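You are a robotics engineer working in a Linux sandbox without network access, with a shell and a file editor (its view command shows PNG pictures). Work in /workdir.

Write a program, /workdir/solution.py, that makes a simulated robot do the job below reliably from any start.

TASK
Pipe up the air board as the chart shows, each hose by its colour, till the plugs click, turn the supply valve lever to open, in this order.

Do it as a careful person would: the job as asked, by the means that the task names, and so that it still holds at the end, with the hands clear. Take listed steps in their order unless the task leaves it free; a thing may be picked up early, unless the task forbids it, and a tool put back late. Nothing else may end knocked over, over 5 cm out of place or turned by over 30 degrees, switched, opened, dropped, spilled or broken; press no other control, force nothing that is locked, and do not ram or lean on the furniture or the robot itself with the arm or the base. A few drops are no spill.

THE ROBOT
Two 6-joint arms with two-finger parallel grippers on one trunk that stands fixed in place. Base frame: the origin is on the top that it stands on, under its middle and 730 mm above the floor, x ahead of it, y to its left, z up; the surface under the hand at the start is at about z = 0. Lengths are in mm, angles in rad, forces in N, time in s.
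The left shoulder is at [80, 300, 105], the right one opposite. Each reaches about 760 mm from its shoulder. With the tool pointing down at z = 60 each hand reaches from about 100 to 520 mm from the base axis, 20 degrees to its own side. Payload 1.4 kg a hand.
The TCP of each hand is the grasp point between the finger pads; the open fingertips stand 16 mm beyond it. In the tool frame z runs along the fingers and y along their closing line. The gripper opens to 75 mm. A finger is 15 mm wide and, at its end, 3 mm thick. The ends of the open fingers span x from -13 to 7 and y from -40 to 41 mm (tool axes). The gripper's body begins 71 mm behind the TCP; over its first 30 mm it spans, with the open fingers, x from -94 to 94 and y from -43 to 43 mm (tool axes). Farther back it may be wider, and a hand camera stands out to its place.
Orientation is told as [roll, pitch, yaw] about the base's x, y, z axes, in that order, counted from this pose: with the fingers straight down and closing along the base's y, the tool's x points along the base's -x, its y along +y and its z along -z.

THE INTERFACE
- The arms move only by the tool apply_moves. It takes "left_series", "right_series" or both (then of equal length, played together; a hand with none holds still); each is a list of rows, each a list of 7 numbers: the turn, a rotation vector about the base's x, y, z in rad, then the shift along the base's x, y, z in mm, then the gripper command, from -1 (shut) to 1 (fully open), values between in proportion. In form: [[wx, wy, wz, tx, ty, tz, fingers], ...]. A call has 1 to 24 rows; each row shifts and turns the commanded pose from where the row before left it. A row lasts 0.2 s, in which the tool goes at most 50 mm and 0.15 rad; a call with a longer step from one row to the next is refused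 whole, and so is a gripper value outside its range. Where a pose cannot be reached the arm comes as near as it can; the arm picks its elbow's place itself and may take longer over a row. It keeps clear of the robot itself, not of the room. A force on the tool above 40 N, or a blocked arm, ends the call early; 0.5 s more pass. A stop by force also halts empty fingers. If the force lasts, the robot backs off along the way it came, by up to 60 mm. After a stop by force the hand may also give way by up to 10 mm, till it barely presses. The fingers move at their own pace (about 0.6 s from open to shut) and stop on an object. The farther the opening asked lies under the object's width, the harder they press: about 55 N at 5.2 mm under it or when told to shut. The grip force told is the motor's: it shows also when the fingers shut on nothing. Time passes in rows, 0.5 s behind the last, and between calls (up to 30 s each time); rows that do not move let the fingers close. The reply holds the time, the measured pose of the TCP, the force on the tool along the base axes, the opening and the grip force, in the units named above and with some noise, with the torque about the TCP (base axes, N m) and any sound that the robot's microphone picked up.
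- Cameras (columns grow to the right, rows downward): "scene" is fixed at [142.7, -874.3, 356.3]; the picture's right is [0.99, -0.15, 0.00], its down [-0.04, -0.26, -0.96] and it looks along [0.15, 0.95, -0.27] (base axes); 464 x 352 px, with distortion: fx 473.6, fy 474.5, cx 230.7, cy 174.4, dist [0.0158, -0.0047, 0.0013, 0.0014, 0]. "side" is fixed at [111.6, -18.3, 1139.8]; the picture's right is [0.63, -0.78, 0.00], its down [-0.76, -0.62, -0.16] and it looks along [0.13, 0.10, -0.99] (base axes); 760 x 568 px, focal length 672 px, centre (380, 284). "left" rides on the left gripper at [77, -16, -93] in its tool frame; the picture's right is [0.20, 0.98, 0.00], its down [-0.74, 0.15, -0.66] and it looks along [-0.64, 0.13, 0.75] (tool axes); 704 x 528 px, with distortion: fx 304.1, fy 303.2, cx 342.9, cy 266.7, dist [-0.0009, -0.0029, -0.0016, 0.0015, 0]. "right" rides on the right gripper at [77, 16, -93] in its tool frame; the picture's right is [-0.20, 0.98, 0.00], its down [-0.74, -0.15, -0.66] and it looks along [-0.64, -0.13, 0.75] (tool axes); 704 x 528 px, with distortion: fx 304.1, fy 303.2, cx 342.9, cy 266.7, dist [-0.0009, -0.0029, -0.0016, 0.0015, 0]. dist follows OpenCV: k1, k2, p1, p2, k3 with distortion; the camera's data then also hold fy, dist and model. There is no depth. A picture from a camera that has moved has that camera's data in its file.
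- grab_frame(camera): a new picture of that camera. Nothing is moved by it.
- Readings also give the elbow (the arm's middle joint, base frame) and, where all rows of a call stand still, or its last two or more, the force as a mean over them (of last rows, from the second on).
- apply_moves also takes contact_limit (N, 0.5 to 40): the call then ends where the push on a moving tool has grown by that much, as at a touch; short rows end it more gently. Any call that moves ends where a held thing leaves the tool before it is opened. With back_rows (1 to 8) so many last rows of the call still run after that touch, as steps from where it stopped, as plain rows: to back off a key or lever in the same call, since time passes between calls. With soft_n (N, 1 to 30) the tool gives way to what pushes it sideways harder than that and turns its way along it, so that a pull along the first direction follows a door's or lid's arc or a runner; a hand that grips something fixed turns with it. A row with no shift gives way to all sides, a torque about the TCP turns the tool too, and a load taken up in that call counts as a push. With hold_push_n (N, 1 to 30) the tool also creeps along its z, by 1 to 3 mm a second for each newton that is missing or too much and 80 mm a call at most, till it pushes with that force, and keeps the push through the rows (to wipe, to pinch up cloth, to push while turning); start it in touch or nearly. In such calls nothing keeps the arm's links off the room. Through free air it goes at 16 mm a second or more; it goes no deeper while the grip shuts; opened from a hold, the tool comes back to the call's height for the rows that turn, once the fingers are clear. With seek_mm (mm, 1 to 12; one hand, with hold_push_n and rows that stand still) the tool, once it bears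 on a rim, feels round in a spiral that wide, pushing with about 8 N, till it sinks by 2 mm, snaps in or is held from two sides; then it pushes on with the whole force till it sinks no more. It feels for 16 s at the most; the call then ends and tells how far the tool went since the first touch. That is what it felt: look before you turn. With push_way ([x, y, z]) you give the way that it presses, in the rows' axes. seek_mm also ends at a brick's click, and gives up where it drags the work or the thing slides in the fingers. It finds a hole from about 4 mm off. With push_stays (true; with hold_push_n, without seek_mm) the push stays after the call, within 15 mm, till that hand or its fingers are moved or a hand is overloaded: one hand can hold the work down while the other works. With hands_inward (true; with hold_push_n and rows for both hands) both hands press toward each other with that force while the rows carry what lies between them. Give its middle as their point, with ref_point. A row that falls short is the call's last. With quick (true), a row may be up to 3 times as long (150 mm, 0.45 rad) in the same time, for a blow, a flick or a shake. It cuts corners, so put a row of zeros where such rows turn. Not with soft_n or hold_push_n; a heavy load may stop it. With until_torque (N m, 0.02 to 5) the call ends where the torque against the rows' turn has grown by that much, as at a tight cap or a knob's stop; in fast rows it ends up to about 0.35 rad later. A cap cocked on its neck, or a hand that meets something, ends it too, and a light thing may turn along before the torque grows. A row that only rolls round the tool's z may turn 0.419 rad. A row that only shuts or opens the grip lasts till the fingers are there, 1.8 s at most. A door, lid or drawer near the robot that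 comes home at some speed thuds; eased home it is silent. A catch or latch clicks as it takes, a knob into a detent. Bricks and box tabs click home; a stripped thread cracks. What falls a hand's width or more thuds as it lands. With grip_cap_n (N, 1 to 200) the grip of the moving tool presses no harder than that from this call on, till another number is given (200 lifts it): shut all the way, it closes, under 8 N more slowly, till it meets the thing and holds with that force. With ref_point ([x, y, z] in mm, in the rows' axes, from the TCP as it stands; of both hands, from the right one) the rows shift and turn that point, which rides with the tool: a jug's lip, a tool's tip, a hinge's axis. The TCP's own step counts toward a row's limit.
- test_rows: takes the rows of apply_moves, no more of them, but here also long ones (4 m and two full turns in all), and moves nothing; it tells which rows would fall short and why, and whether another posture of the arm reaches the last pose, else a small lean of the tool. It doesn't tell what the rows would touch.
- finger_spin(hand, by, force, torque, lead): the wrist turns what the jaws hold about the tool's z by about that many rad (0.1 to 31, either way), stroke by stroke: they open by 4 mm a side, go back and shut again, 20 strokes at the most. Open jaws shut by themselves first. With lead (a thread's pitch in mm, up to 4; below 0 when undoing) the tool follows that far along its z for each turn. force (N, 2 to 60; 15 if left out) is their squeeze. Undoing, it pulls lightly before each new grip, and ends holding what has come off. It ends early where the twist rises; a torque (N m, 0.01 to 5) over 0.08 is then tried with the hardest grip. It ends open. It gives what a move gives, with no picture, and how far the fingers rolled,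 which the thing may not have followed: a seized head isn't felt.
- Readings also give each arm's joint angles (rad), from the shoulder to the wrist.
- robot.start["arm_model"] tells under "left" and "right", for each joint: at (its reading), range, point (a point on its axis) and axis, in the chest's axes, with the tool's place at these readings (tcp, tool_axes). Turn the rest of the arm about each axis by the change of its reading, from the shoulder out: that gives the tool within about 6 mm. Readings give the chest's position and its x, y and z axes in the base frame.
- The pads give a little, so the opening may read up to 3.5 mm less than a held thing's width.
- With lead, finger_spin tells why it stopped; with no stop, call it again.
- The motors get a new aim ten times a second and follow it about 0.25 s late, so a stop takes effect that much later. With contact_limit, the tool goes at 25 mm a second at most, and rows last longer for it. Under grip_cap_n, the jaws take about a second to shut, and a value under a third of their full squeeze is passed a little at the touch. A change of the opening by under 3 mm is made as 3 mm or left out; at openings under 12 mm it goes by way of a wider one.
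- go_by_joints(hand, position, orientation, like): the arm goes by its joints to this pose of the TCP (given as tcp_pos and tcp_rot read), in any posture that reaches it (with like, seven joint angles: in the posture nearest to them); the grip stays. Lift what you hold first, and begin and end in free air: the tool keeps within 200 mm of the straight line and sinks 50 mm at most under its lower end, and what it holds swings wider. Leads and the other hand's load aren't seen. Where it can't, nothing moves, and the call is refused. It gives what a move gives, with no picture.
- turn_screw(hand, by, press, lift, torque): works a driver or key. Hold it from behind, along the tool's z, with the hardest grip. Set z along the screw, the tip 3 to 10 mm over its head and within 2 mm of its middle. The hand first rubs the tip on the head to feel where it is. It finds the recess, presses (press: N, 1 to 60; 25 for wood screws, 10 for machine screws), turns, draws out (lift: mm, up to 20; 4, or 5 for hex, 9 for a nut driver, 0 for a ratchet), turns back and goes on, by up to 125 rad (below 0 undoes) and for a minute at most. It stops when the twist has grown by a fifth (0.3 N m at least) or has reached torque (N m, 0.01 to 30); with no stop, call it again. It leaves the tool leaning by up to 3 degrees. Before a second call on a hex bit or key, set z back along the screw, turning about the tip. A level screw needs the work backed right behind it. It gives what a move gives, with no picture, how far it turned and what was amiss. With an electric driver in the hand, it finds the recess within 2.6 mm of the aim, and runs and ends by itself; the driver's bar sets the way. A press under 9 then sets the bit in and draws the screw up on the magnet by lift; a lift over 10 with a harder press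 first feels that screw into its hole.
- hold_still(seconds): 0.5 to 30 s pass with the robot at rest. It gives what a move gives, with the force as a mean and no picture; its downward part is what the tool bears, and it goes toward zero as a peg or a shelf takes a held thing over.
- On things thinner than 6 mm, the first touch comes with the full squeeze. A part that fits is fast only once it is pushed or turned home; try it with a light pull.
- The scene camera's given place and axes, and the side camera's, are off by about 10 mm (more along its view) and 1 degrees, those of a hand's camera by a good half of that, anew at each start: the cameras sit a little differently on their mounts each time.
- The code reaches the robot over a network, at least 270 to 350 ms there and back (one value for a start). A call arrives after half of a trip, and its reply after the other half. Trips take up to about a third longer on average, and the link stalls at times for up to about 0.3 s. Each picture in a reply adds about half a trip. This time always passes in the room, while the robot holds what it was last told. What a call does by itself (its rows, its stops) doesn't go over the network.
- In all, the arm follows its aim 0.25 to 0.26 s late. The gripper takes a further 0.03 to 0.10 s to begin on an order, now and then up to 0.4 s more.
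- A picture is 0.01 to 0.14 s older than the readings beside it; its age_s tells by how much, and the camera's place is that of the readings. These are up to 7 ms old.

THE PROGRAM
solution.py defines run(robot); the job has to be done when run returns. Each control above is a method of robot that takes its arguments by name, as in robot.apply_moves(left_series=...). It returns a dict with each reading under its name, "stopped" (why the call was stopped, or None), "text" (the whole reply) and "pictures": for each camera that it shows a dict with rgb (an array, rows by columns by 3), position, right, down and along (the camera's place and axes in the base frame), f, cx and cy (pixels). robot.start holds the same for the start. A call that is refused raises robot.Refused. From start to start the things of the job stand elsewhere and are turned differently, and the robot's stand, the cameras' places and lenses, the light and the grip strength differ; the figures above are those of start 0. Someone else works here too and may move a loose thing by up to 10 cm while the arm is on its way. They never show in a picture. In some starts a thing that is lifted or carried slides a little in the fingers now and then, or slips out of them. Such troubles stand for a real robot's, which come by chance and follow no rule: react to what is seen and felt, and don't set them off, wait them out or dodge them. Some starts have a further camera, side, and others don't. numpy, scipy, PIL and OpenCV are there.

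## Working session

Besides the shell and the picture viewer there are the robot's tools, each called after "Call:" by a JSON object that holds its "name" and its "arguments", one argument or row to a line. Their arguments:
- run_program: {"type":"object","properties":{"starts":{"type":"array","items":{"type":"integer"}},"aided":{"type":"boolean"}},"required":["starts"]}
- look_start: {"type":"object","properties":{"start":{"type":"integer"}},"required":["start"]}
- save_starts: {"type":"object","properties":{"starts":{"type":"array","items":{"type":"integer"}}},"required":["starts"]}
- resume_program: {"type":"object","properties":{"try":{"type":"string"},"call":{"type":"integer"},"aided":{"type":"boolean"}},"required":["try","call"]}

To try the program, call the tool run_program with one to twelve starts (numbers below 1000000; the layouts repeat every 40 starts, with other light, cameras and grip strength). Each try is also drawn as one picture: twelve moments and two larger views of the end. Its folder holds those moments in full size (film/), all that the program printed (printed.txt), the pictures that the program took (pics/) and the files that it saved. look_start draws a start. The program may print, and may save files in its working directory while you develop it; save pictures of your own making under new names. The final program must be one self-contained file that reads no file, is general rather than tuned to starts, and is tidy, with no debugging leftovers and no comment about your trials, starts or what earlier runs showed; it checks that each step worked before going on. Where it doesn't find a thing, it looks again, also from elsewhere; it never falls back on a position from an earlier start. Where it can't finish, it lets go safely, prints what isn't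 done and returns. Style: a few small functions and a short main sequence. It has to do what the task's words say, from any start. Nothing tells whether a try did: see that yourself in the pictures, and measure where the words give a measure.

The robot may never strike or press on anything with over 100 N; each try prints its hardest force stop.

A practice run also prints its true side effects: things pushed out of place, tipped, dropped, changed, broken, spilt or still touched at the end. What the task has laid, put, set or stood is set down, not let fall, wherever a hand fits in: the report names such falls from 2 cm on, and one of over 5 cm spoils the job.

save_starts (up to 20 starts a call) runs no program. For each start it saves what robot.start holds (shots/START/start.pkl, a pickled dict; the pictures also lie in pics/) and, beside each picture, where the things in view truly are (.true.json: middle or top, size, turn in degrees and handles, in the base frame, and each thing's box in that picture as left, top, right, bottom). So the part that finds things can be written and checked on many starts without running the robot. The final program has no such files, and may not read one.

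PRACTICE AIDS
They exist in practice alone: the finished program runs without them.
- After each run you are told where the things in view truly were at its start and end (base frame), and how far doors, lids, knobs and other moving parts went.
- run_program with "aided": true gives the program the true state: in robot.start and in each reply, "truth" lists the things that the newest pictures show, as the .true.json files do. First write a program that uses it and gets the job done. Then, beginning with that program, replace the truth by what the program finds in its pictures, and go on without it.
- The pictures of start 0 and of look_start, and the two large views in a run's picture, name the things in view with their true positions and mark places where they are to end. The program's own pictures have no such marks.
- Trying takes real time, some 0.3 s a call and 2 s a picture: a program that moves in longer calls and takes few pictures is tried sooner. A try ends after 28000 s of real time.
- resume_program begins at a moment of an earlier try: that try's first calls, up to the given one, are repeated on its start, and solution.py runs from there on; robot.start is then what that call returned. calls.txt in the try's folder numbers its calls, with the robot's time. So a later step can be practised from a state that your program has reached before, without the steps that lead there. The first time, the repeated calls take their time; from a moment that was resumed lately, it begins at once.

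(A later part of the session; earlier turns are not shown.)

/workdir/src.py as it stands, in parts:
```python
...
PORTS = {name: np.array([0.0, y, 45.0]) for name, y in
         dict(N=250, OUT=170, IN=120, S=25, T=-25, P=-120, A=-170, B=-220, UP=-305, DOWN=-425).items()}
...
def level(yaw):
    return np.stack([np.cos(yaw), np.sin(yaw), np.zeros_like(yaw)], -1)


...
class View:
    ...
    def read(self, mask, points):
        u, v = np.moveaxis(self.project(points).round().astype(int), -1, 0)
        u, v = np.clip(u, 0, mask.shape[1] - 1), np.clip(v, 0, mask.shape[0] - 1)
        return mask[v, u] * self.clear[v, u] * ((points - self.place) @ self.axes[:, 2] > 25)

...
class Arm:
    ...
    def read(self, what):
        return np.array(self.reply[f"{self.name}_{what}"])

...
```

```bash
cd /workdir && python tr.py 24_10 52 64 | cut -c1-230; echo; python tr.py 24_15 128 135 | cut -c1-230
```

```text
 |v52 yaw -0 tilt -0 q 0.79 ERR [-3.2 0.0 2.7] 1 {'tilt': 90, 'foot_top_z': [35.0, 49.0]} h [-3.8 -0.0 -7.4] stem [-2.7 248.9 44.6]
l t 285.80 4 [-30.9 247.3 37.4] [-0.2 -16.7 0.2] F [-4.8 0.0 0.7] w 11.50
aim miss [-7.3 -1.8 0.9]
l t 288.80 11 [-30.5 247.5 37.9] [-0.1 -16.3 0.4] F [-2.9 0.5 1.0] w 11.50 |v53 yaw 0 tilt -2 q 0.84 ERR [-3.0 -0.1 2.2] 0 {'tilt': 88, 'foot_top_z': [36.0, 51.0]} h [-3.8 -0.0 -7.4] stem [-1.5 249.0 45.5]
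l t 291.10 4 [-34.7 249.7 39.0] [-0.0 -17.8 0.5] F [2.7 0.0 0.5] w 11.50
aim miss [9.9 0.8 0.7] |v54 yaw 0 tilt 0 q 0.79 ERR [-3.0 -0.2 1.9] 0 {'tilt': 90, 'foot_top_z': [38.0, 52.0]} h [-3.8 -0.0 -7.4] stem [-5.5 248.8 47.0]
l t 293.00 2 [-31.9 249.5 35.2] [-0.2 -17.8 0.2] F [-3.3 -0.3 -0.7] w 11.50
aim miss [-0.6 -0.5 -1.7] |v55 yaw -0 tilt 0 q 0.78 ERR [-3.4 -0.3 2.6] 1 {'tilt': 90, 'foot_top_z': [34.0, 48.0]} h [-3.8 -0.0 -7.3] stem [-2.9 248.5 43.7]
l t 294.90 2 [-31.6 250.1 35.6] [0.3 -17.6 -0.1] F [-4.0 -0.8 -1.2] w 11.50
aim miss [-0.2 0.1 -1.2] |v56 yaw -0 tilt -0 q 0.85 ERR [-3.2 -0.3 2.5] 1 {'tilt': 90, 'foot_top_z': [34.0, 48.0]} h [-3.8 -0.0 -7.3] stem [-2.7 249.5 43.4]
l t 296.80 2 [-30.0 250.3 38.7] [-0.1 -18.0 0.5] F [0.8 0.9 -0.4] w 11.50
aim miss [1.4 0.3 1.8] |v57 yaw 0 tilt 0 q 0.85 ERR [-2.6 -0.6 2.6] 0 {'tilt': 90, 'foot_top_z': [37.0, 51.0]} h [-3.8 -0.0 -7.4] stem [-1.1 250.5 46.6]
l t 298.60 2 [-28.9 249.9 39.1] [-0.2 -18.2 0.0] F [-1.3 -0.3 -1.4] w 11.50
aim miss [2.5 -0.1 2.3] |v58 yaw -0 tilt 0 q 0.74 ERR [-2.9 0.1 2.4] 1 {'tilt': 90, 'foot_top_z': [38.0, 52.0]} h [-3.8 -0.0 -7.4] stem [-0.4 249.9 47.6]
l t 300.50 2 [-29.2 250.4 39.0] [-0.1 -18.2 0.3] F [2.8 -0.5 1.3] w 11.50
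aim miss [2.2 0.4 2.2] |v59 yaw -0 tilt 1 q 0.76 ERR [-2.7 -0.1 2.3] -0 {'tilt': 90, 'foot_top_z': [38.0, 52.0]} h [-3.8 -0.0 -7.3] stem [-0.2 249.9 47.5]
l t 302.40 2 [-29.4 249.9 38.5] [-0.1 -18.2 0.0] F [0.4 -0.1 2.3] w 11.50
aim miss [2.0 -0.1 1.7] |v60 yaw -0 tilt 1 q 0.79 ERR [-2.8 -0.0 2.2] 1 {'tilt': 90, 'foot_top_z': [38.0, 52.0]} h [-3.8 -0.0 -7.3] stem [-0.3 250.0 47.5]
l t 304.30 2 [-29.1 249.7 38.8] [0.0 -18.3 -0.0] F [-0.1 0.3 4.1] w 11.50
aim miss [2.3 -0.3 2.0] |v61 yaw -0 tilt 1 q 0.81 ERR [-2.7 -0.0 2.1] 1 {'tilt': 90, 'foot_top_z': [38.0, 52.0]} h [-3.8 -0.0 -7.3] stem [-0.2 249.9 47.4]
l t 306.10 2 [-29.1 250.1 38.7] [-0.1 -18.3 -0.0] F [0.7 -0.2 4.9] w 11.50
aim miss [2.2 0.1 1.8] |v62 yaw -0 tilt 1 q 0.76 ERR [-2.7 0.0 1.9] 1 {'tilt': 90, 'foot_top_z': [38.0, 52.0]} h [-3.8 -0.0 -7.4] stem [-0.2 249.9 47.2]
l t 308.10 2 [-29.0 250.1 38.6] [-0.1 -18.2 0.0] F [0.3 -0.5 4.8] w 11.50
aim miss [2.3 0.1 1.7] |v63 yaw -0 tilt 1 q 0.73 ERR [-2.6 0.1 2.0] 1 {'tilt': 90, 'foot_top_z': [38.0, 52.0]} h [-3.8 -0.0 -7.3] stem [-0.1 250.0 47.3]
l t 310.00 2 [-29.1 250.1 38.5] [-0.1 -18.3 -0.0] F [-1.1 -0.3 4.9] w 11.50
aim miss [2.4 0.1 1.7]
l t 311.80 5 [-87.1 248.9 5.5] [-0.2 -15.9 -0.0] F [3.7 -0.5 0.5] w 11.50
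aim miss [-5.7 -1.1 -6.8] |v64
l t 313.90 3 [-84.8 249.6 1.0] [-0.2 -16.7 0.5] F [-0.7 -1.1 7.1] w 11.80
aim miss [-3.4 -0.4 2.7]
l t 315.70 2 [-84.5 247.2 1.5] [-0.7 -16.6 0.4] F [0.2 0.1 1.0] w 21.80
l t 317.80 6 [-92.7 249.9 80.0] [-0.2 -17.1 0.4] F [0.0 -0.8 -2.6] w 21.80
aim miss [-0.3 2.4 -5.0]
NOTE STEP w N [-176 30 7] 20 l p-0.30 at-6 -> [-80 250] FAIL t=318 v64 real 858
l t 320.00 7 [-199.9 48.9 133.0] [0.7 -6.3 -0.0] F [-1.3 2.4 -2.2] w 27.80
aim miss [1.3 1.1 -1.9]

 |v128 yaw 0 tilt -2 q 0.66 ERR [-3.3 1.0 1.8] 0 {'tilt': 89, 'foot_top_z': [68.0, 85.0]} h [-4.4 0.0 -7.0] stem [-39.8 -425.9 77.1]
r t 624.00 4 [-39.8 -424.5 35.2] [0.4 -17.1 -0.4] F [0.2 0.1 0.2] w 11.50
aim miss [1.7 0.5 -1.8] |v129 yaw -0 tilt -1 q 0.64 ERR [-3.7 0.6 2.8] -0 {'tilt': 90, 'foot_top_z': [33.0, 50.0]} h [-4.4 0.0 -7.0] stem [-10.3 -425.5 43.4]
r t 625.90 2 [-34.9 -424.3 36.7] [-0.4 -18.0 0.3] F [-4.3 0.0 -0.7] w 11.50
aim miss [-1.2 0.7 -0.3] |v130 yaw -0 tilt 0 q 0.73 ERR [-4.0 0.7 2.5] -0 {'tilt': 91, 'foot_top_z': [34.0, 51.0]} h [-4.5 0.0 -7.0] stem [-5.5 -425.3 44.6]
r t 627.90 2 [-33.2 -425.7 35.1] [0.1 -17.5 -0.2] F [-0.7 0.5 -1.0] w 11.50
aim miss [-1.1 -0.7 -1.9] |v131 yaw -0 tilt -0 q 0.70 ERR [-3.9 0.3 2.8] -0 {'tilt': 91, 'foot_top_z': [32.0, 49.0]} h [-4.5 0.0 -6.9] stem [-3.4 -424.7 42.7]
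r t 629.80 2 [-32.9 -424.2 36.0] [0.1 -17.7 0.1] F [-0.8 0.4 -2.3] w 11.50
aim miss [-0.7 0.8 -1.0] |v132 yaw -0 tilt -0 q 0.78 ERR [-3.8 -0.2 2.2] -0 {'tilt': 91, 'foot_top_z': [33.0, 50.0]} h [-4.6 0.0 -6.9] stem [-3.3 -424.2 44.0]
r t 632.10 4 [-31.6 -424.4 38.6] [0.2 -16.6 -0.0] F [-4.9 -0.9 1.3] w 11.50
aim miss [-6.4 -0.0 2.3]
r t 635.10 11 [-31.4 -423.9 39.0] [0.1 -15.9 0.2] F [-5.5 -0.5 0.8] w 11.50 |v133 yaw 0 tilt -2 q 0.80 ERR [-3.4 0.5 2.7] 0 {'tilt': 89, 'foot_top_z': [36.0, 53.0]} h [-4.6 0.0 -6.9] stem [-1.9 -424.4 46.0]
r t 637.40 4 [-34.9 -425.4 37.1] [-0.0 -17.8 -0.0] F [2.5 0.0 -0.2] w 11.50
aim miss [10.9 -0.7 -1.8]
r t 639.00 4 [-33.2 -425.3 37.4] [0.1 -15.8 0.0] F [-6.4 -0.4 0.2] w 11.50
aim miss [-10.3 0.1 0.3]
r t 641.30 13 [-46.5 -425.3 38.6] [0.0 -12.8 0.2] F [-1.4 -0.8 0.7] w 11.50 row 8 BLOCKED one |v134 UNPL yaw 0 tilt -5 q 0.77 ERR [-18.6 -0.1 1.0] 0 {'tilt': 90, 'foot_top_z': [37.0, 54.0]} h [-4.6 0.0 -6.9] stem [-16.1 -425.0 44.
pressed 25 -16.15 False
r t 643.40 2 [-28.4 -425.3 40.1] [0.0 -16.8 0.2] F [-0.6 -0.6 -0.3] w 21.60
r t 645.00 4 [-38.4 -425.4 81.4] [0.0 -16.4 0.2] F [-0.9 -0.1 -0.4] w 21.60
aim miss [-2.0 -0.0 -3.8]
NOTE STEP g DOWN [-95 -370 7] -43 r p-0.30 at-6 -> [-62 -425] FAIL t=645 v134 real 1705
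r t 646.30 2 [-33.2 -424.9 88.6] [0.0 -17.2 -0.1] F [-3.8 1.7 -2.3] w 27.40
aim miss [0.3 0.1 -0.2] |v135
NOTE check DOWN real 1709
r t 648.60 2 [-33.3 -398.1 88.4] [0.3 -17.0 0.1] F [-3.1 -0.9 -1.0] w 27.40
aim miss [0.2 1.9 -0.4]
```

```bash
cd /workdir && python tr.py 24_10 46 51 | cut -c1-260; echo; python tr.py 24_15 124 127 | cut -c1-260
```

```text
 |v46
two 46 white [-177.9 29.0 10.3] yaw 19 tilt -3 q 0.78 ERR [-0.2 0.3 3.1] -0 {'tilt': 86, 'foot_top_z': [-1.0, 15.0]} over [-177.8 29.0 10.2] yaw 19 tilt -3 q 0.75 ERR [-0.0 0.3 3.0] -0 {'tilt': 86, 'foot_top_z': [-1.0, 15.0]}
lanes 13.00 13.00
l t 246.10 3 [-182.9 25.6 23.4] [-0.5 -14.2 18.6] F [0.2 -0.7 2.0] w 25.50
aim miss [0.9 -1.3 2.1] |v47 over [-178.1 29.0 10.5] yaw 19 tilt -3 q 0.74 ERR [-0.3 0.3 3.3] -0 {'tilt': 86, 'foot_top_z': [-1.0, 15.0]}
l t 248.60 5 [-183.3 27.0 3.5] [0.2 -14.2 18.9] F [-0.1 -2.9 1.4] w 25.50
aim miss [0.7 0.0 -1.1]
down [0.7 0.0 -1.1]
l t 250.00 2 [-183.5 27.1 2.6] [0.4 -14.2 19.0] F [-0.5 0.3 1.5] w 11.50
held [-7.5 0.0 -6.2] [-95.5 -0.0 29.6] width 11.50
l t 251.90 5 [-184.3 29.6 30.3] [1.2 -13.9 18.8] F [0.5 -0.7 -2.5] w 11.50
aim miss [-0.7 2.5 -2.3]
l t 253.60 4 [-184.3 30.2 81.8] [-0.3 -17.2 18.9] F [0.2 1.0 -2.2] w 11.50
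aim miss [-0.5 0.5 -0.0]
l t 256.00 8 [-170.2 32.5 198.8] [0.7 -42.6 -1.1] F [0.2 0.7 -1.8] w 11.50
aim miss [-0.2 1.1 -1.2]
l t 258.20 7 [-129.5 29.8 299.9] [0.6 -62.9 -1.2] F [0.7 1.2 -2.0] w 11.50
aim miss [0.5 -1.6 -0.1]
l t 260.30 6 [-109.9 30.0 381.7] [-1.8 -80.0 1.6] F [0.5 -0.5 3.1] w 11.50
aim miss [0.1 -1.3 1.7]
l t 262.00 4 [-98.4 27.1 422.3] [16.7 -85.3 -16.7] F [-1.2 0.9 -2.6] w 11.50
aim miss [1.6 -4.3 -7.7]
l t 265.60 14 [-83.9 248.7 425.2] [-23.8 -84.1 23.9] F [0.8 -2.8 -2.2] w 11.50
aim miss [-3.9 -1.3 -4.8]
l t 267.30 4 [-79.5 252.0 389.2] [0.7 -81.4 -0.6] F [1.1 0.8 3.4] w 11.50
aim miss [0.5 2.0 9.2]
l t 269.30 6 [-76.8 249.6 298.8] [0.3 -63.0 -0.8] F [-0.1 0.7 0.9] w 11.50
aim miss [3.2 -0.4 -1.2]
l t 271.60 7 [-83.6 250.1 198.6] [-0.0 -42.8 -0.3] F [0.1 0.1 1.9] w 11.50
aim miss [-3.6 0.1 -1.4]
l t 274.00 8 [-87.5 249.6 81.5] [-0.2 -16.9 0.3] F [-0.2 0.4 -1.1] w 11.50
aim miss [-2.1 -0.4 -0.3]
l t 275.50 3 [-68.8 249.6 72.0] [-0.4 -17.2 0.6] F [-2.4 0.3 -1.0] w 11.50
aim miss [-1.0 -0.4 0.2] |v48 miss[4.1 2.1 0.9] yaw -0 tilt 1 q 0.54 ERR [-3.0 -0.4 2.2] -0 {'tilt': 91, 'foot_top_z': [72.0, 86.0]} h [-3.9 -0.0 -7.3] stem [-35.5 251.6 81.5]
l t 277.90 4 [-38.2 250.3 40.6] [-0.2 -18.7 0.7] F [-0.7 0.4 0.5] w 11.50
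aim miss [2.8 0.3 3.7] |v49 yaw 0 tilt 1 q 0.82 ERR [-2.8 0.0 2.5] 0 {'tilt': 91, 'foot_top_z': [39.0, 53.0]} h [-3.8 -0.0 -7.4] stem [-9.3 250.1 48.8]
l t 279.70 2 [-35.1 249.7 33.2] [0.3 -17.1 -0.4] F [-3.7 -0.1 -1.8] w 11.50
aim miss [-2.6 -0.3 -3.6] |v50 yaw -0 tilt -1 q 0.84 ERR [-2.8 -0.4 2.4] 1 {'tilt': 89, 'foot_top_z': [32.0, 46.0]} h [-3.8 -0.0 -7.4] stem [-6.3 249.4 41.0]
l t 281.60 2 [-33.2 249.9 35.5] [-0.0 -17.5 0.0] F [-0.9 -0.2 -2.1] w 11.50
aim miss [-1.8 -0.1 -1.3] |v51 yaw -1 tilt -1 q 0.79 ERR [-2.9 0.1 2.2] 0 {'tilt': 89, 'foot_top_z': [34.0, 48.0]} h [-3.8 -0.0 -7.4] stem [-4.4 248.8 43.0]
l t 283.50 2 [-31.6 249.3 36.6] [0.0 -17.7 0.0] F [-0.1 -0.2 -1.2] w 11.50
aim miss [-0.3 -0.7 -0.2]

 |v124 near [-94.6 -370.1 6.4] yaw -41 tilt 0 q 1.45 ERR [0.4 -0.8 -0.5] -0 {'tilt': 90, 'foot_top_z': [-2.0, 15.0]}
r t 606.40 4 [-103.1 -364.9 39.8] [0.2 -16.4 -41.7] F [-2.7 -1.4 -1.5] w 27.40
aim miss [-4.0 1.3 -2.4] |v125
two 125 green [-94.5 -370.2 6.2] yaw -41 tilt -0 q 0.89 ERR [0.5 -0.8 -0.8] -0 {'tilt': 90, 'foot_top_z': [-2.0, 15.0]} over [-94.7 -370.1 6.4] yaw -41 tilt -0 q 0.90 ERR [0.3 -0.7 -0.6] -0 {'tilt': 90, 'foot_top_z': [-2.0, 15.0]}
lanes 13.00 13.00
r t 608.60 3 [-97.6 -365.0 20.4] [0.0 -17.3 -41.3] F [1.1 0.0 1.7] w 27.40
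aim miss [1.5 1.1 3.1] |v126 over [-94.7 -370.1 6.5] yaw -42 tilt -0 q 0.55 ERR [0.3 -0.8 -0.5] -1 {'tilt': 90, 'foot_top_z': [-2.0, 15.0]}
r t 610.50 2 [-98.7 -366.1 17.0] [0.2 -17.1 -42.0] F [-3.5 -1.4 -0.3] w 27.40
aim miss [0.5 -0.0 -0.4] |v127 over [-94.6 -370.1 6.5] yaw -41 tilt 0 q 0.51 ERR [0.4 -0.7 -0.5] -0 {'tilt': 90, 'foot_top_z': [-2.0, 15.0]}
r t 612.70 4 [-98.6 -366.6 1.0] [0.2 -17.5 -41.5] F [-0.4 0.4 1.5] w 27.40
aim miss [0.5 -0.4 0.7]
down [0.5 -0.4 0.7]
r t 614.10 2 [-99.3 -366.6 -1.5] [-0.3 -17.3 -41.2] F [-1.3 -0.7 0.7] w 11.50
held [-7.9 0.0 -5.9] [-95.6 0.0 29.4] width 11.50
r t 616.00 5 [-102.3 -367.6 25.5] [-0.8 -16.9 -41.0] F [1.2 0.9 -1.7] w 11.50
aim miss [-3.1 -1.0 -3.0]
r t 617.90 5 [-101.6 -368.3 83.3] [0.0 -17.3 -40.8] F [0.0 0.4 -1.8] w 11.50
aim miss [0.7 -0.7 1.3]
r t 620.10 7 [-66.4 -428.1 82.1] [-3.3 -19.7 1.1] F [-1.2 1.7 -0.3] w 11.50
aim miss [1.9 -3.1 0.1]
r t 621.30 2 [-68.5 -425.9 68.4] [-0.3 -16.5 0.4] F [-3.0 0.0 -1.8] w 11.50
aim miss [-0.2 -0.9 -3.7]
```

```bash
cd /workdir && cat > t_held.py <<'E'
import re,glob,sys,numpy as np
rows=[]
for f in sorted(sum((glob.glob('runs/%s_start*/trace.txt'%r) for r in sys.argv[1:]),[])):
    L=open(f).read().split('\n'); cur=None; tips=[]; over=None
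    vec=lambda s:[float(x) for x in s.split()]
    for l in L:
        m=re.match(r'\s+mv .*tip \[(.*?)\]',l)
        if m: tips.append(vec(m[1]))
        m=re.match(r'\s+over \d+ \w+ \[(.*?)\].*ERR \[(.*?)\]',l)
        if m: over=vec(m[1])[2],vec(m[2])[2]
        if re.match(r'\s+held \[',l) and over: cur=[f.split('/')[1],tips[-2][2],tips[-1][2],*over,[]]; rows.append(cur); over=None
        elif re.match(r'\s+held \[',l): cur=None
        m=re.match(r'\s+held \d+ .*q (\S+) ERR \[(.*?)\]',l)
        if m and cur and float(m[1])>0.6 and len(cur[-1])<4: cur[-1].append(vec(m[2]))
        if 'NOTE' in l: cur=None
rows=[r for r in rows if len(r[-1])>1]
A=np.array([[*r[1:5],*np.median(r[-1],0)] for r in rows])
np.set_printoptions(precision=2,suppress=True,linewidth=200)
print(len(A),'cols: tipz_before tipz_after plugz plugz_err ex ey ez'); print('mean',A.mean(0)); print('std',A.std(0))
for lo,hi in ((-9,-1.5),(-1.5,-.75),(-.75,0),(0,.75),(.75,1.5),(1.5,9)):
    s=(A[:,1]>=lo)&(A[:,1]<hi)&(A[:,2]<9)
    if s.any(): print(lo,hi,s.sum(),A[s].mean(0),A[s,6].std().round(2))
print(A[A[:,2]>=9])
s=A[:,2]<9; M=np.c_[A[s,0],A[s,1],A[s,2],np.ones(s.sum())]; c=np.linalg.lstsq(M,A[s,6],rcond=None)[0]; print(c,(M@c-A[s,6]).std(),A[s,6].std())
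E
python t_held.py 024 023
```

```text
167 cols: tipz_before tipz_after plugz plugz_err ex ey ez
mean [ 1.74  1.63  6.83 -0.2   0.63  0.11  0.12]
std [1.04 0.97 1.   0.59 1.11 0.24 0.69]
-1.5 -0.75 1 [ 1.   -1.5   6.5  -0.5  -3.8   0.65  2.65] 0.0
0 0.75 16 [ 0.57  0.39  6.6  -0.33 -0.89  0.15  1.05] 0.43
0.75 1.5 58 [ 1.21  1.13  6.64 -0.32  0.33  0.07  0.24] 0.31
1.5 9 88 [ 2.13  2.09  6.74 -0.23  1.25  0.13 -0.22] 0.57
[[ 6.    5.5  12.1   4.8  -1.3   0.25  1.5 ]
 [ 4.    4.    9.9   2.6   0.45 -0.1   0.35]
 [ 3.5   2.6  10.5   3.3  -2.85  0.    2.45]
 [ 8.4   6.5  17.1   0.4  -2.15 -0.1   1.85]]
[ 0.56 -1.05  0.36 -1.62] 0.45605352292488965 0.6485977079739915
```

```bash
cd /workdir && cat > t_free.py <<'E'
import re,glob,sys,numpy as np,src
rows=[]
for f in sorted(sum((glob.glob('runs/%s_start*/trace.txt'%r) for r in sys.argv[1:]),[])):
    jobs=[]; pend=None
    for l in open(f):
        if l.strip().startswith('jobs'):
            jobs=[(m[1],np.array([float(x) for x in m[2].split()]),float(m[3])) for m in re.finditer(r'(\w)\[(.*?)\](-?\d+)/',l)]
            if pend:
                c=pend[1]; e=[j for j in jobs if j[0]==c]
                if pend[2]!='rest' and len(e)==1: rows.append((*pend,e[0][1],e[0][2])); pend=None
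                elif pend[2]=='rest' and len(e)==2:
                    e.sort(key=lambda j:np.linalg.norm(j[1][:2]-pend[5])); rows.append((*pend,e[1][1],e[1][2])); pend=None
        m=re.match(r'NOTE STEP (\w) (\w+) \[(.*?)\] (-?\d+) .*at(-?\d+).*-> \[(.*?)\] (\w+)',l)
        if m:
            pend=None; e=[j for j in jobs if j[0]==m[1]]
            if len(e)==2 and m[7]=='ok' and m[5]=='-6':
                p=np.array([float(x) for x in m[3].split()]); e.sort(key=lambda j:np.linalg.norm(j[1]-p))
                side=np.sign(np.cross(src.level(np.radians(e[0][2])),e[1][1]-e[0][1])[2])
                pend=(f.split('/')[1][1:].replace('_start','_'),m[1],m[2],side,(np.linalg.norm(e[1][1]-e[0][1]),side*(e[1][2]-e[0][2])),np.array([float(x) for x in m[6].split()]))
A=[]
for n,c,port,side,(sep,dy),spot,end,yaw in rows:
    if port=='rest': print(n,c,'rest sep %.0f dyaw %.0f -> %.0f %.0f yaw %.0f'%(sep,dy,end[0]-spot[0],side*(end[1]-spot[1]),side*yaw)); continue
    y=src.PORTS[port][1]; A.append((sep,dy,spot[0],side*(spot[1]-y),end[0],side*(end[1]-y),side*yaw,end[2]))
A=np.array(A); np.set_printoptions(precision=2,suppress=True,linewidth=200)
print(len(A)); print(A[np.argsort(A[:,5])][:14].astype(int)); print(np.percentile(A[:,5],[5,25,50,75,95]),np.percentile(A[:,0],[5,25,50,75,95]))
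M=np.c_[A[:,0],A[:,2]+80,A[:,3],np.ones(len(A))]
for k in (4,5):
    c=np.linalg.lstsq(M,A[:,k],rcond=None)[0]; print(c,(M@c-A[:,k]).std(),A[:,k].std())
E
python t_free.py 024 023
```

```text
23_0 g rest sep 102 dyaw 0 -> -18 114 yaw 11
23_1 y rest sep 101 dyaw -1 -> -10 103 yaw 6
23_2 g rest sep 100 dyaw -2 -> 32 63 yaw -16
23_2 y rest sep 101 dyaw 1 -> -9 97 yaw 7
23_6 g rest sep 101 dyaw 2 -> -31 112 yaw 17
23_6 r rest sep 98 dyaw 1 -> -38 125 yaw 18
23_6 r rest sep 115 dyaw 8 -> -35 119 yaw 20
23_7 w rest sep 118 dyaw 10 -> -27 121 yaw 18
24_0 g rest sep 102 dyaw -1 -> -15 121 yaw 13
24_0 w rest sep 101 dyaw -1 -> -18 94 yaw 6
24_10 b rest sep 100 dyaw 1 -> -29 110 yaw 10
24_10 g rest sep 99 dyaw 1 -> -36 117 yaw 19
24_10 g rest sep 120 dyaw 10 -> -30 120 yaw 18
24_10 y rest sep 112 dyaw 5 -> -7 93 yaw 4
24_11 y rest sep 100 dyaw -1 -> -9 99 yaw 6
24_11 y rest sep 101 dyaw 5 -> -11 98 yaw 5
24_11 y rest sep 97 dyaw 2 -> 29 62 yaw -19
24_11 y rest sep 69 dyaw -15 -> -11 101 yaw 7
24_11 y rest sep 101 dyaw 4 -> -12 102 yaw 6
24_11 y rest sep 101 dyaw 5 -> 28 69 yaw -16
24_11 y rest sep 76 dyaw -14 -> -7 103 yaw 6
24_11 y rest sep 101 dyaw 5 -> -10 100 yaw 5
24_11 y rest sep 101 dyaw 2 -> 28 65 yaw -16
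24_11 y rest sep 74 dyaw -16 -> -10 102 yaw 8
24_11 y rest sep 103 dyaw 3 -> -13 101 yaw 6
24_11 y rest sep 103 dyaw 3 -> -18 103 yaw 8
24_11 y rest sep 104 dyaw 3 -> -7 100 yaw 4
24_11 y rest sep 99 dyaw -1 -> -12 100 yaw 5
24_11 y rest sep 99 dyaw 4 -> -9 99 yaw 2
24_11 y rest sep 98 dyaw -1 -> -11 102 yaw 6
24_11 y rest sep 103 dyaw 3 -> 28 64 yaw -18
24_11 y rest sep 73 dyaw -17 -> -6 100 yaw 4
24_11 y rest sep 99 dyaw 2 -> -13 102 yaw 7
24_11 y rest sep 102 dyaw 4 -> 27 69 yaw -16
24_11 y rest sep 77 dyaw -11 -> -4 99 yaw 4
24_11 y rest sep 98 dyaw 3 -> -14 99 yaw 6
24_11 y rest sep 100 dyaw 3 -> 28 63 yaw -17
24_11 y rest sep 70 dyaw -16 -> -9 100 yaw 4
24_11 y rest sep 98 dyaw 2 -> -11 100 yaw 6
24_11 y rest sep 101 dyaw 4 -> 28 63 yaw -18
24_11 y rest sep 71 dyaw -17 -> -11 101 yaw 6
24_11 y rest sep 102 dyaw 5 -> -10 99 yaw 5
24_12 r rest sep 102 dyaw -2 -> -7 101 yaw 3
24_12 r rest sep 96 dyaw -1 -> 56 48 yaw -36
24_12 r rest sep 74 dyaw -14 -> -7 101 yaw 4
24_12 r rest sep 97 dyaw -2 -> 56 38 yaw -42
24_12 r rest sep 65 dyaw -17 -> -6 101 yaw 4
24_12 r rest sep 101 dyaw -0 -> 59 56 yaw -31
24_12 r rest sep 83 dyaw -9 -> -11 99 yaw 5
24_13 g rest sep 90 dyaw -2 -> -46 128 yaw 27
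24_13 w rest sep 97 dyaw 2 -> -31 117 yaw 14
24_15 g rest sep 92 dyaw -1 -> -3 50 yaw -10
24_15 y rest sep 100 dyaw -0 -> -6 103 yaw 4
24_15 y rest sep 104 dyaw 5 -> 27 78 yaw -15
24_15 y rest sep 83 dyaw -13 -> -6 102 yaw 4
24_15 y rest sep 104 dyaw 3 -> 27 77 yaw -17
24_15 y rest sep 81 dyaw -14 -> -5 102 yaw 4
24_15 y rest sep 102 dyaw 4 -> 28 74 yaw -15
24_15 y rest sep 81 dyaw -12 -> -8 103 yaw 8
24_15 y rest sep 104 dyaw 8 -> 29 66 yaw -16
24_15 y rest sep 74 dyaw -13 -> -1 101 yaw 2
24_15 y rest sep 100 dyaw 2 -> 33 73 yaw -15
24_15 y rest sep 84 dyaw -10 -> -8 102 yaw 5
24_15 y rest sep 102 dyaw 5 -> 28 77 yaw -17
24_15 y rest sep 84 dyaw -14 -> -2 103 yaw 4
24_15 y rest sep 102 dyaw 3 -> 26 68 yaw -19
24_15 y rest sep 76 dyaw -17 -> -7 102 yaw 4
24_15 y rest sep 102 dyaw 4 -> 29 71 yaw -20
24_15 y rest sep 79 dyaw -15 -> -1 102 yaw 2
24_15 y rest sep 101 dyaw 3 -> 33 73 yaw -14
24_15 y rest sep 85 dyaw -9 -> -5 100 yaw 4
24_15 y rest sep 101 dyaw 4 -> 30 65 yaw -16
24_15 y rest sep 72 dyaw -14 -> -1 98 yaw 1
24_15 y rest sep 97 dyaw 1 -> 29 65 yaw -16
24_15 y rest sep 76 dyaw -12 -> -7 106 yaw 5
24_15 y rest sep 106 dyaw 6 -> 26 67 yaw -19
24_15 y rest sep 73 dyaw -17 -> -5 102 yaw 3
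24_15 y rest sep 102 dyaw 2 -> 27 68 yaw -19
24_3 b rest sep 101 dyaw -2 -> -31 117 yaw 13
24_3 r rest sep 99 dyaw -5 -> -26 114 yaw 20
24_3 g rest sep 53 dyaw -21 -> 35 56 yaw -18
24_3 y rest sep 101 dyaw -1 -> -11 99 yaw 4
24_3 y rest sep 101 dyaw 1 -> -15 93 yaw 2
24_3 y rest sep 95 dyaw -2 -> 21 51 yaw -22
24_3 y rest sep 57 dyaw -22 -> -11 96 yaw 2
24_5 g rest sep 99 dyaw 0 -> -32 118 yaw 13
24_5 g rest sep 114 dyaw 7 -> -3 100 yaw 3
24_5 w rest sep 100 dyaw -1 -> -46 121 yaw 20
24_8 g rest sep 99 dyaw -1 -> -24 117 yaw 11
24_8 y rest sep 110 dyaw 6 -> -2 88 yaw -2
83
[[  91   -7  -80    0 -107   49   -7    6]
 [  68  -14  -80   20  -50   81   20    6]
 [ 100   -1  -80    0  -88   85   10    6]
 [ 101    2 -120    0 -112  108   34    6]
 [ 100   -7  -60  -20  -50  119   16    6]
 [ 129   10  -80   40  -95  122   30    7]
 [  99   -7 -120  -20 -123  125   45    7]
 [  99   -2  -60  -20  -54  125   21    6]
 [ 123   10  -80    0  -71  126   26    6]
 [  94   -1 -120   40  -99  127   30    7]
 [  59  -24  -60  -20  -61  128   27    6]
 [  99   -2  -60  -20  -61  128   24    6]
 [ 121   10  -60  -20  -59  129   23    7]
 [  80   -6  -80    0  -68  131   24    6]]
[119.30 135.00 141.00 146.50 162.00] [ 68.51  96.21 100.24 104.68 127.22]
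[  0.01   0.74  -0.50 -81.85] 9.986750444621817 18.213647959272816
[  0.08  -0.02   0.40 129.39] 15.474949390724943 17.293433835561355
```

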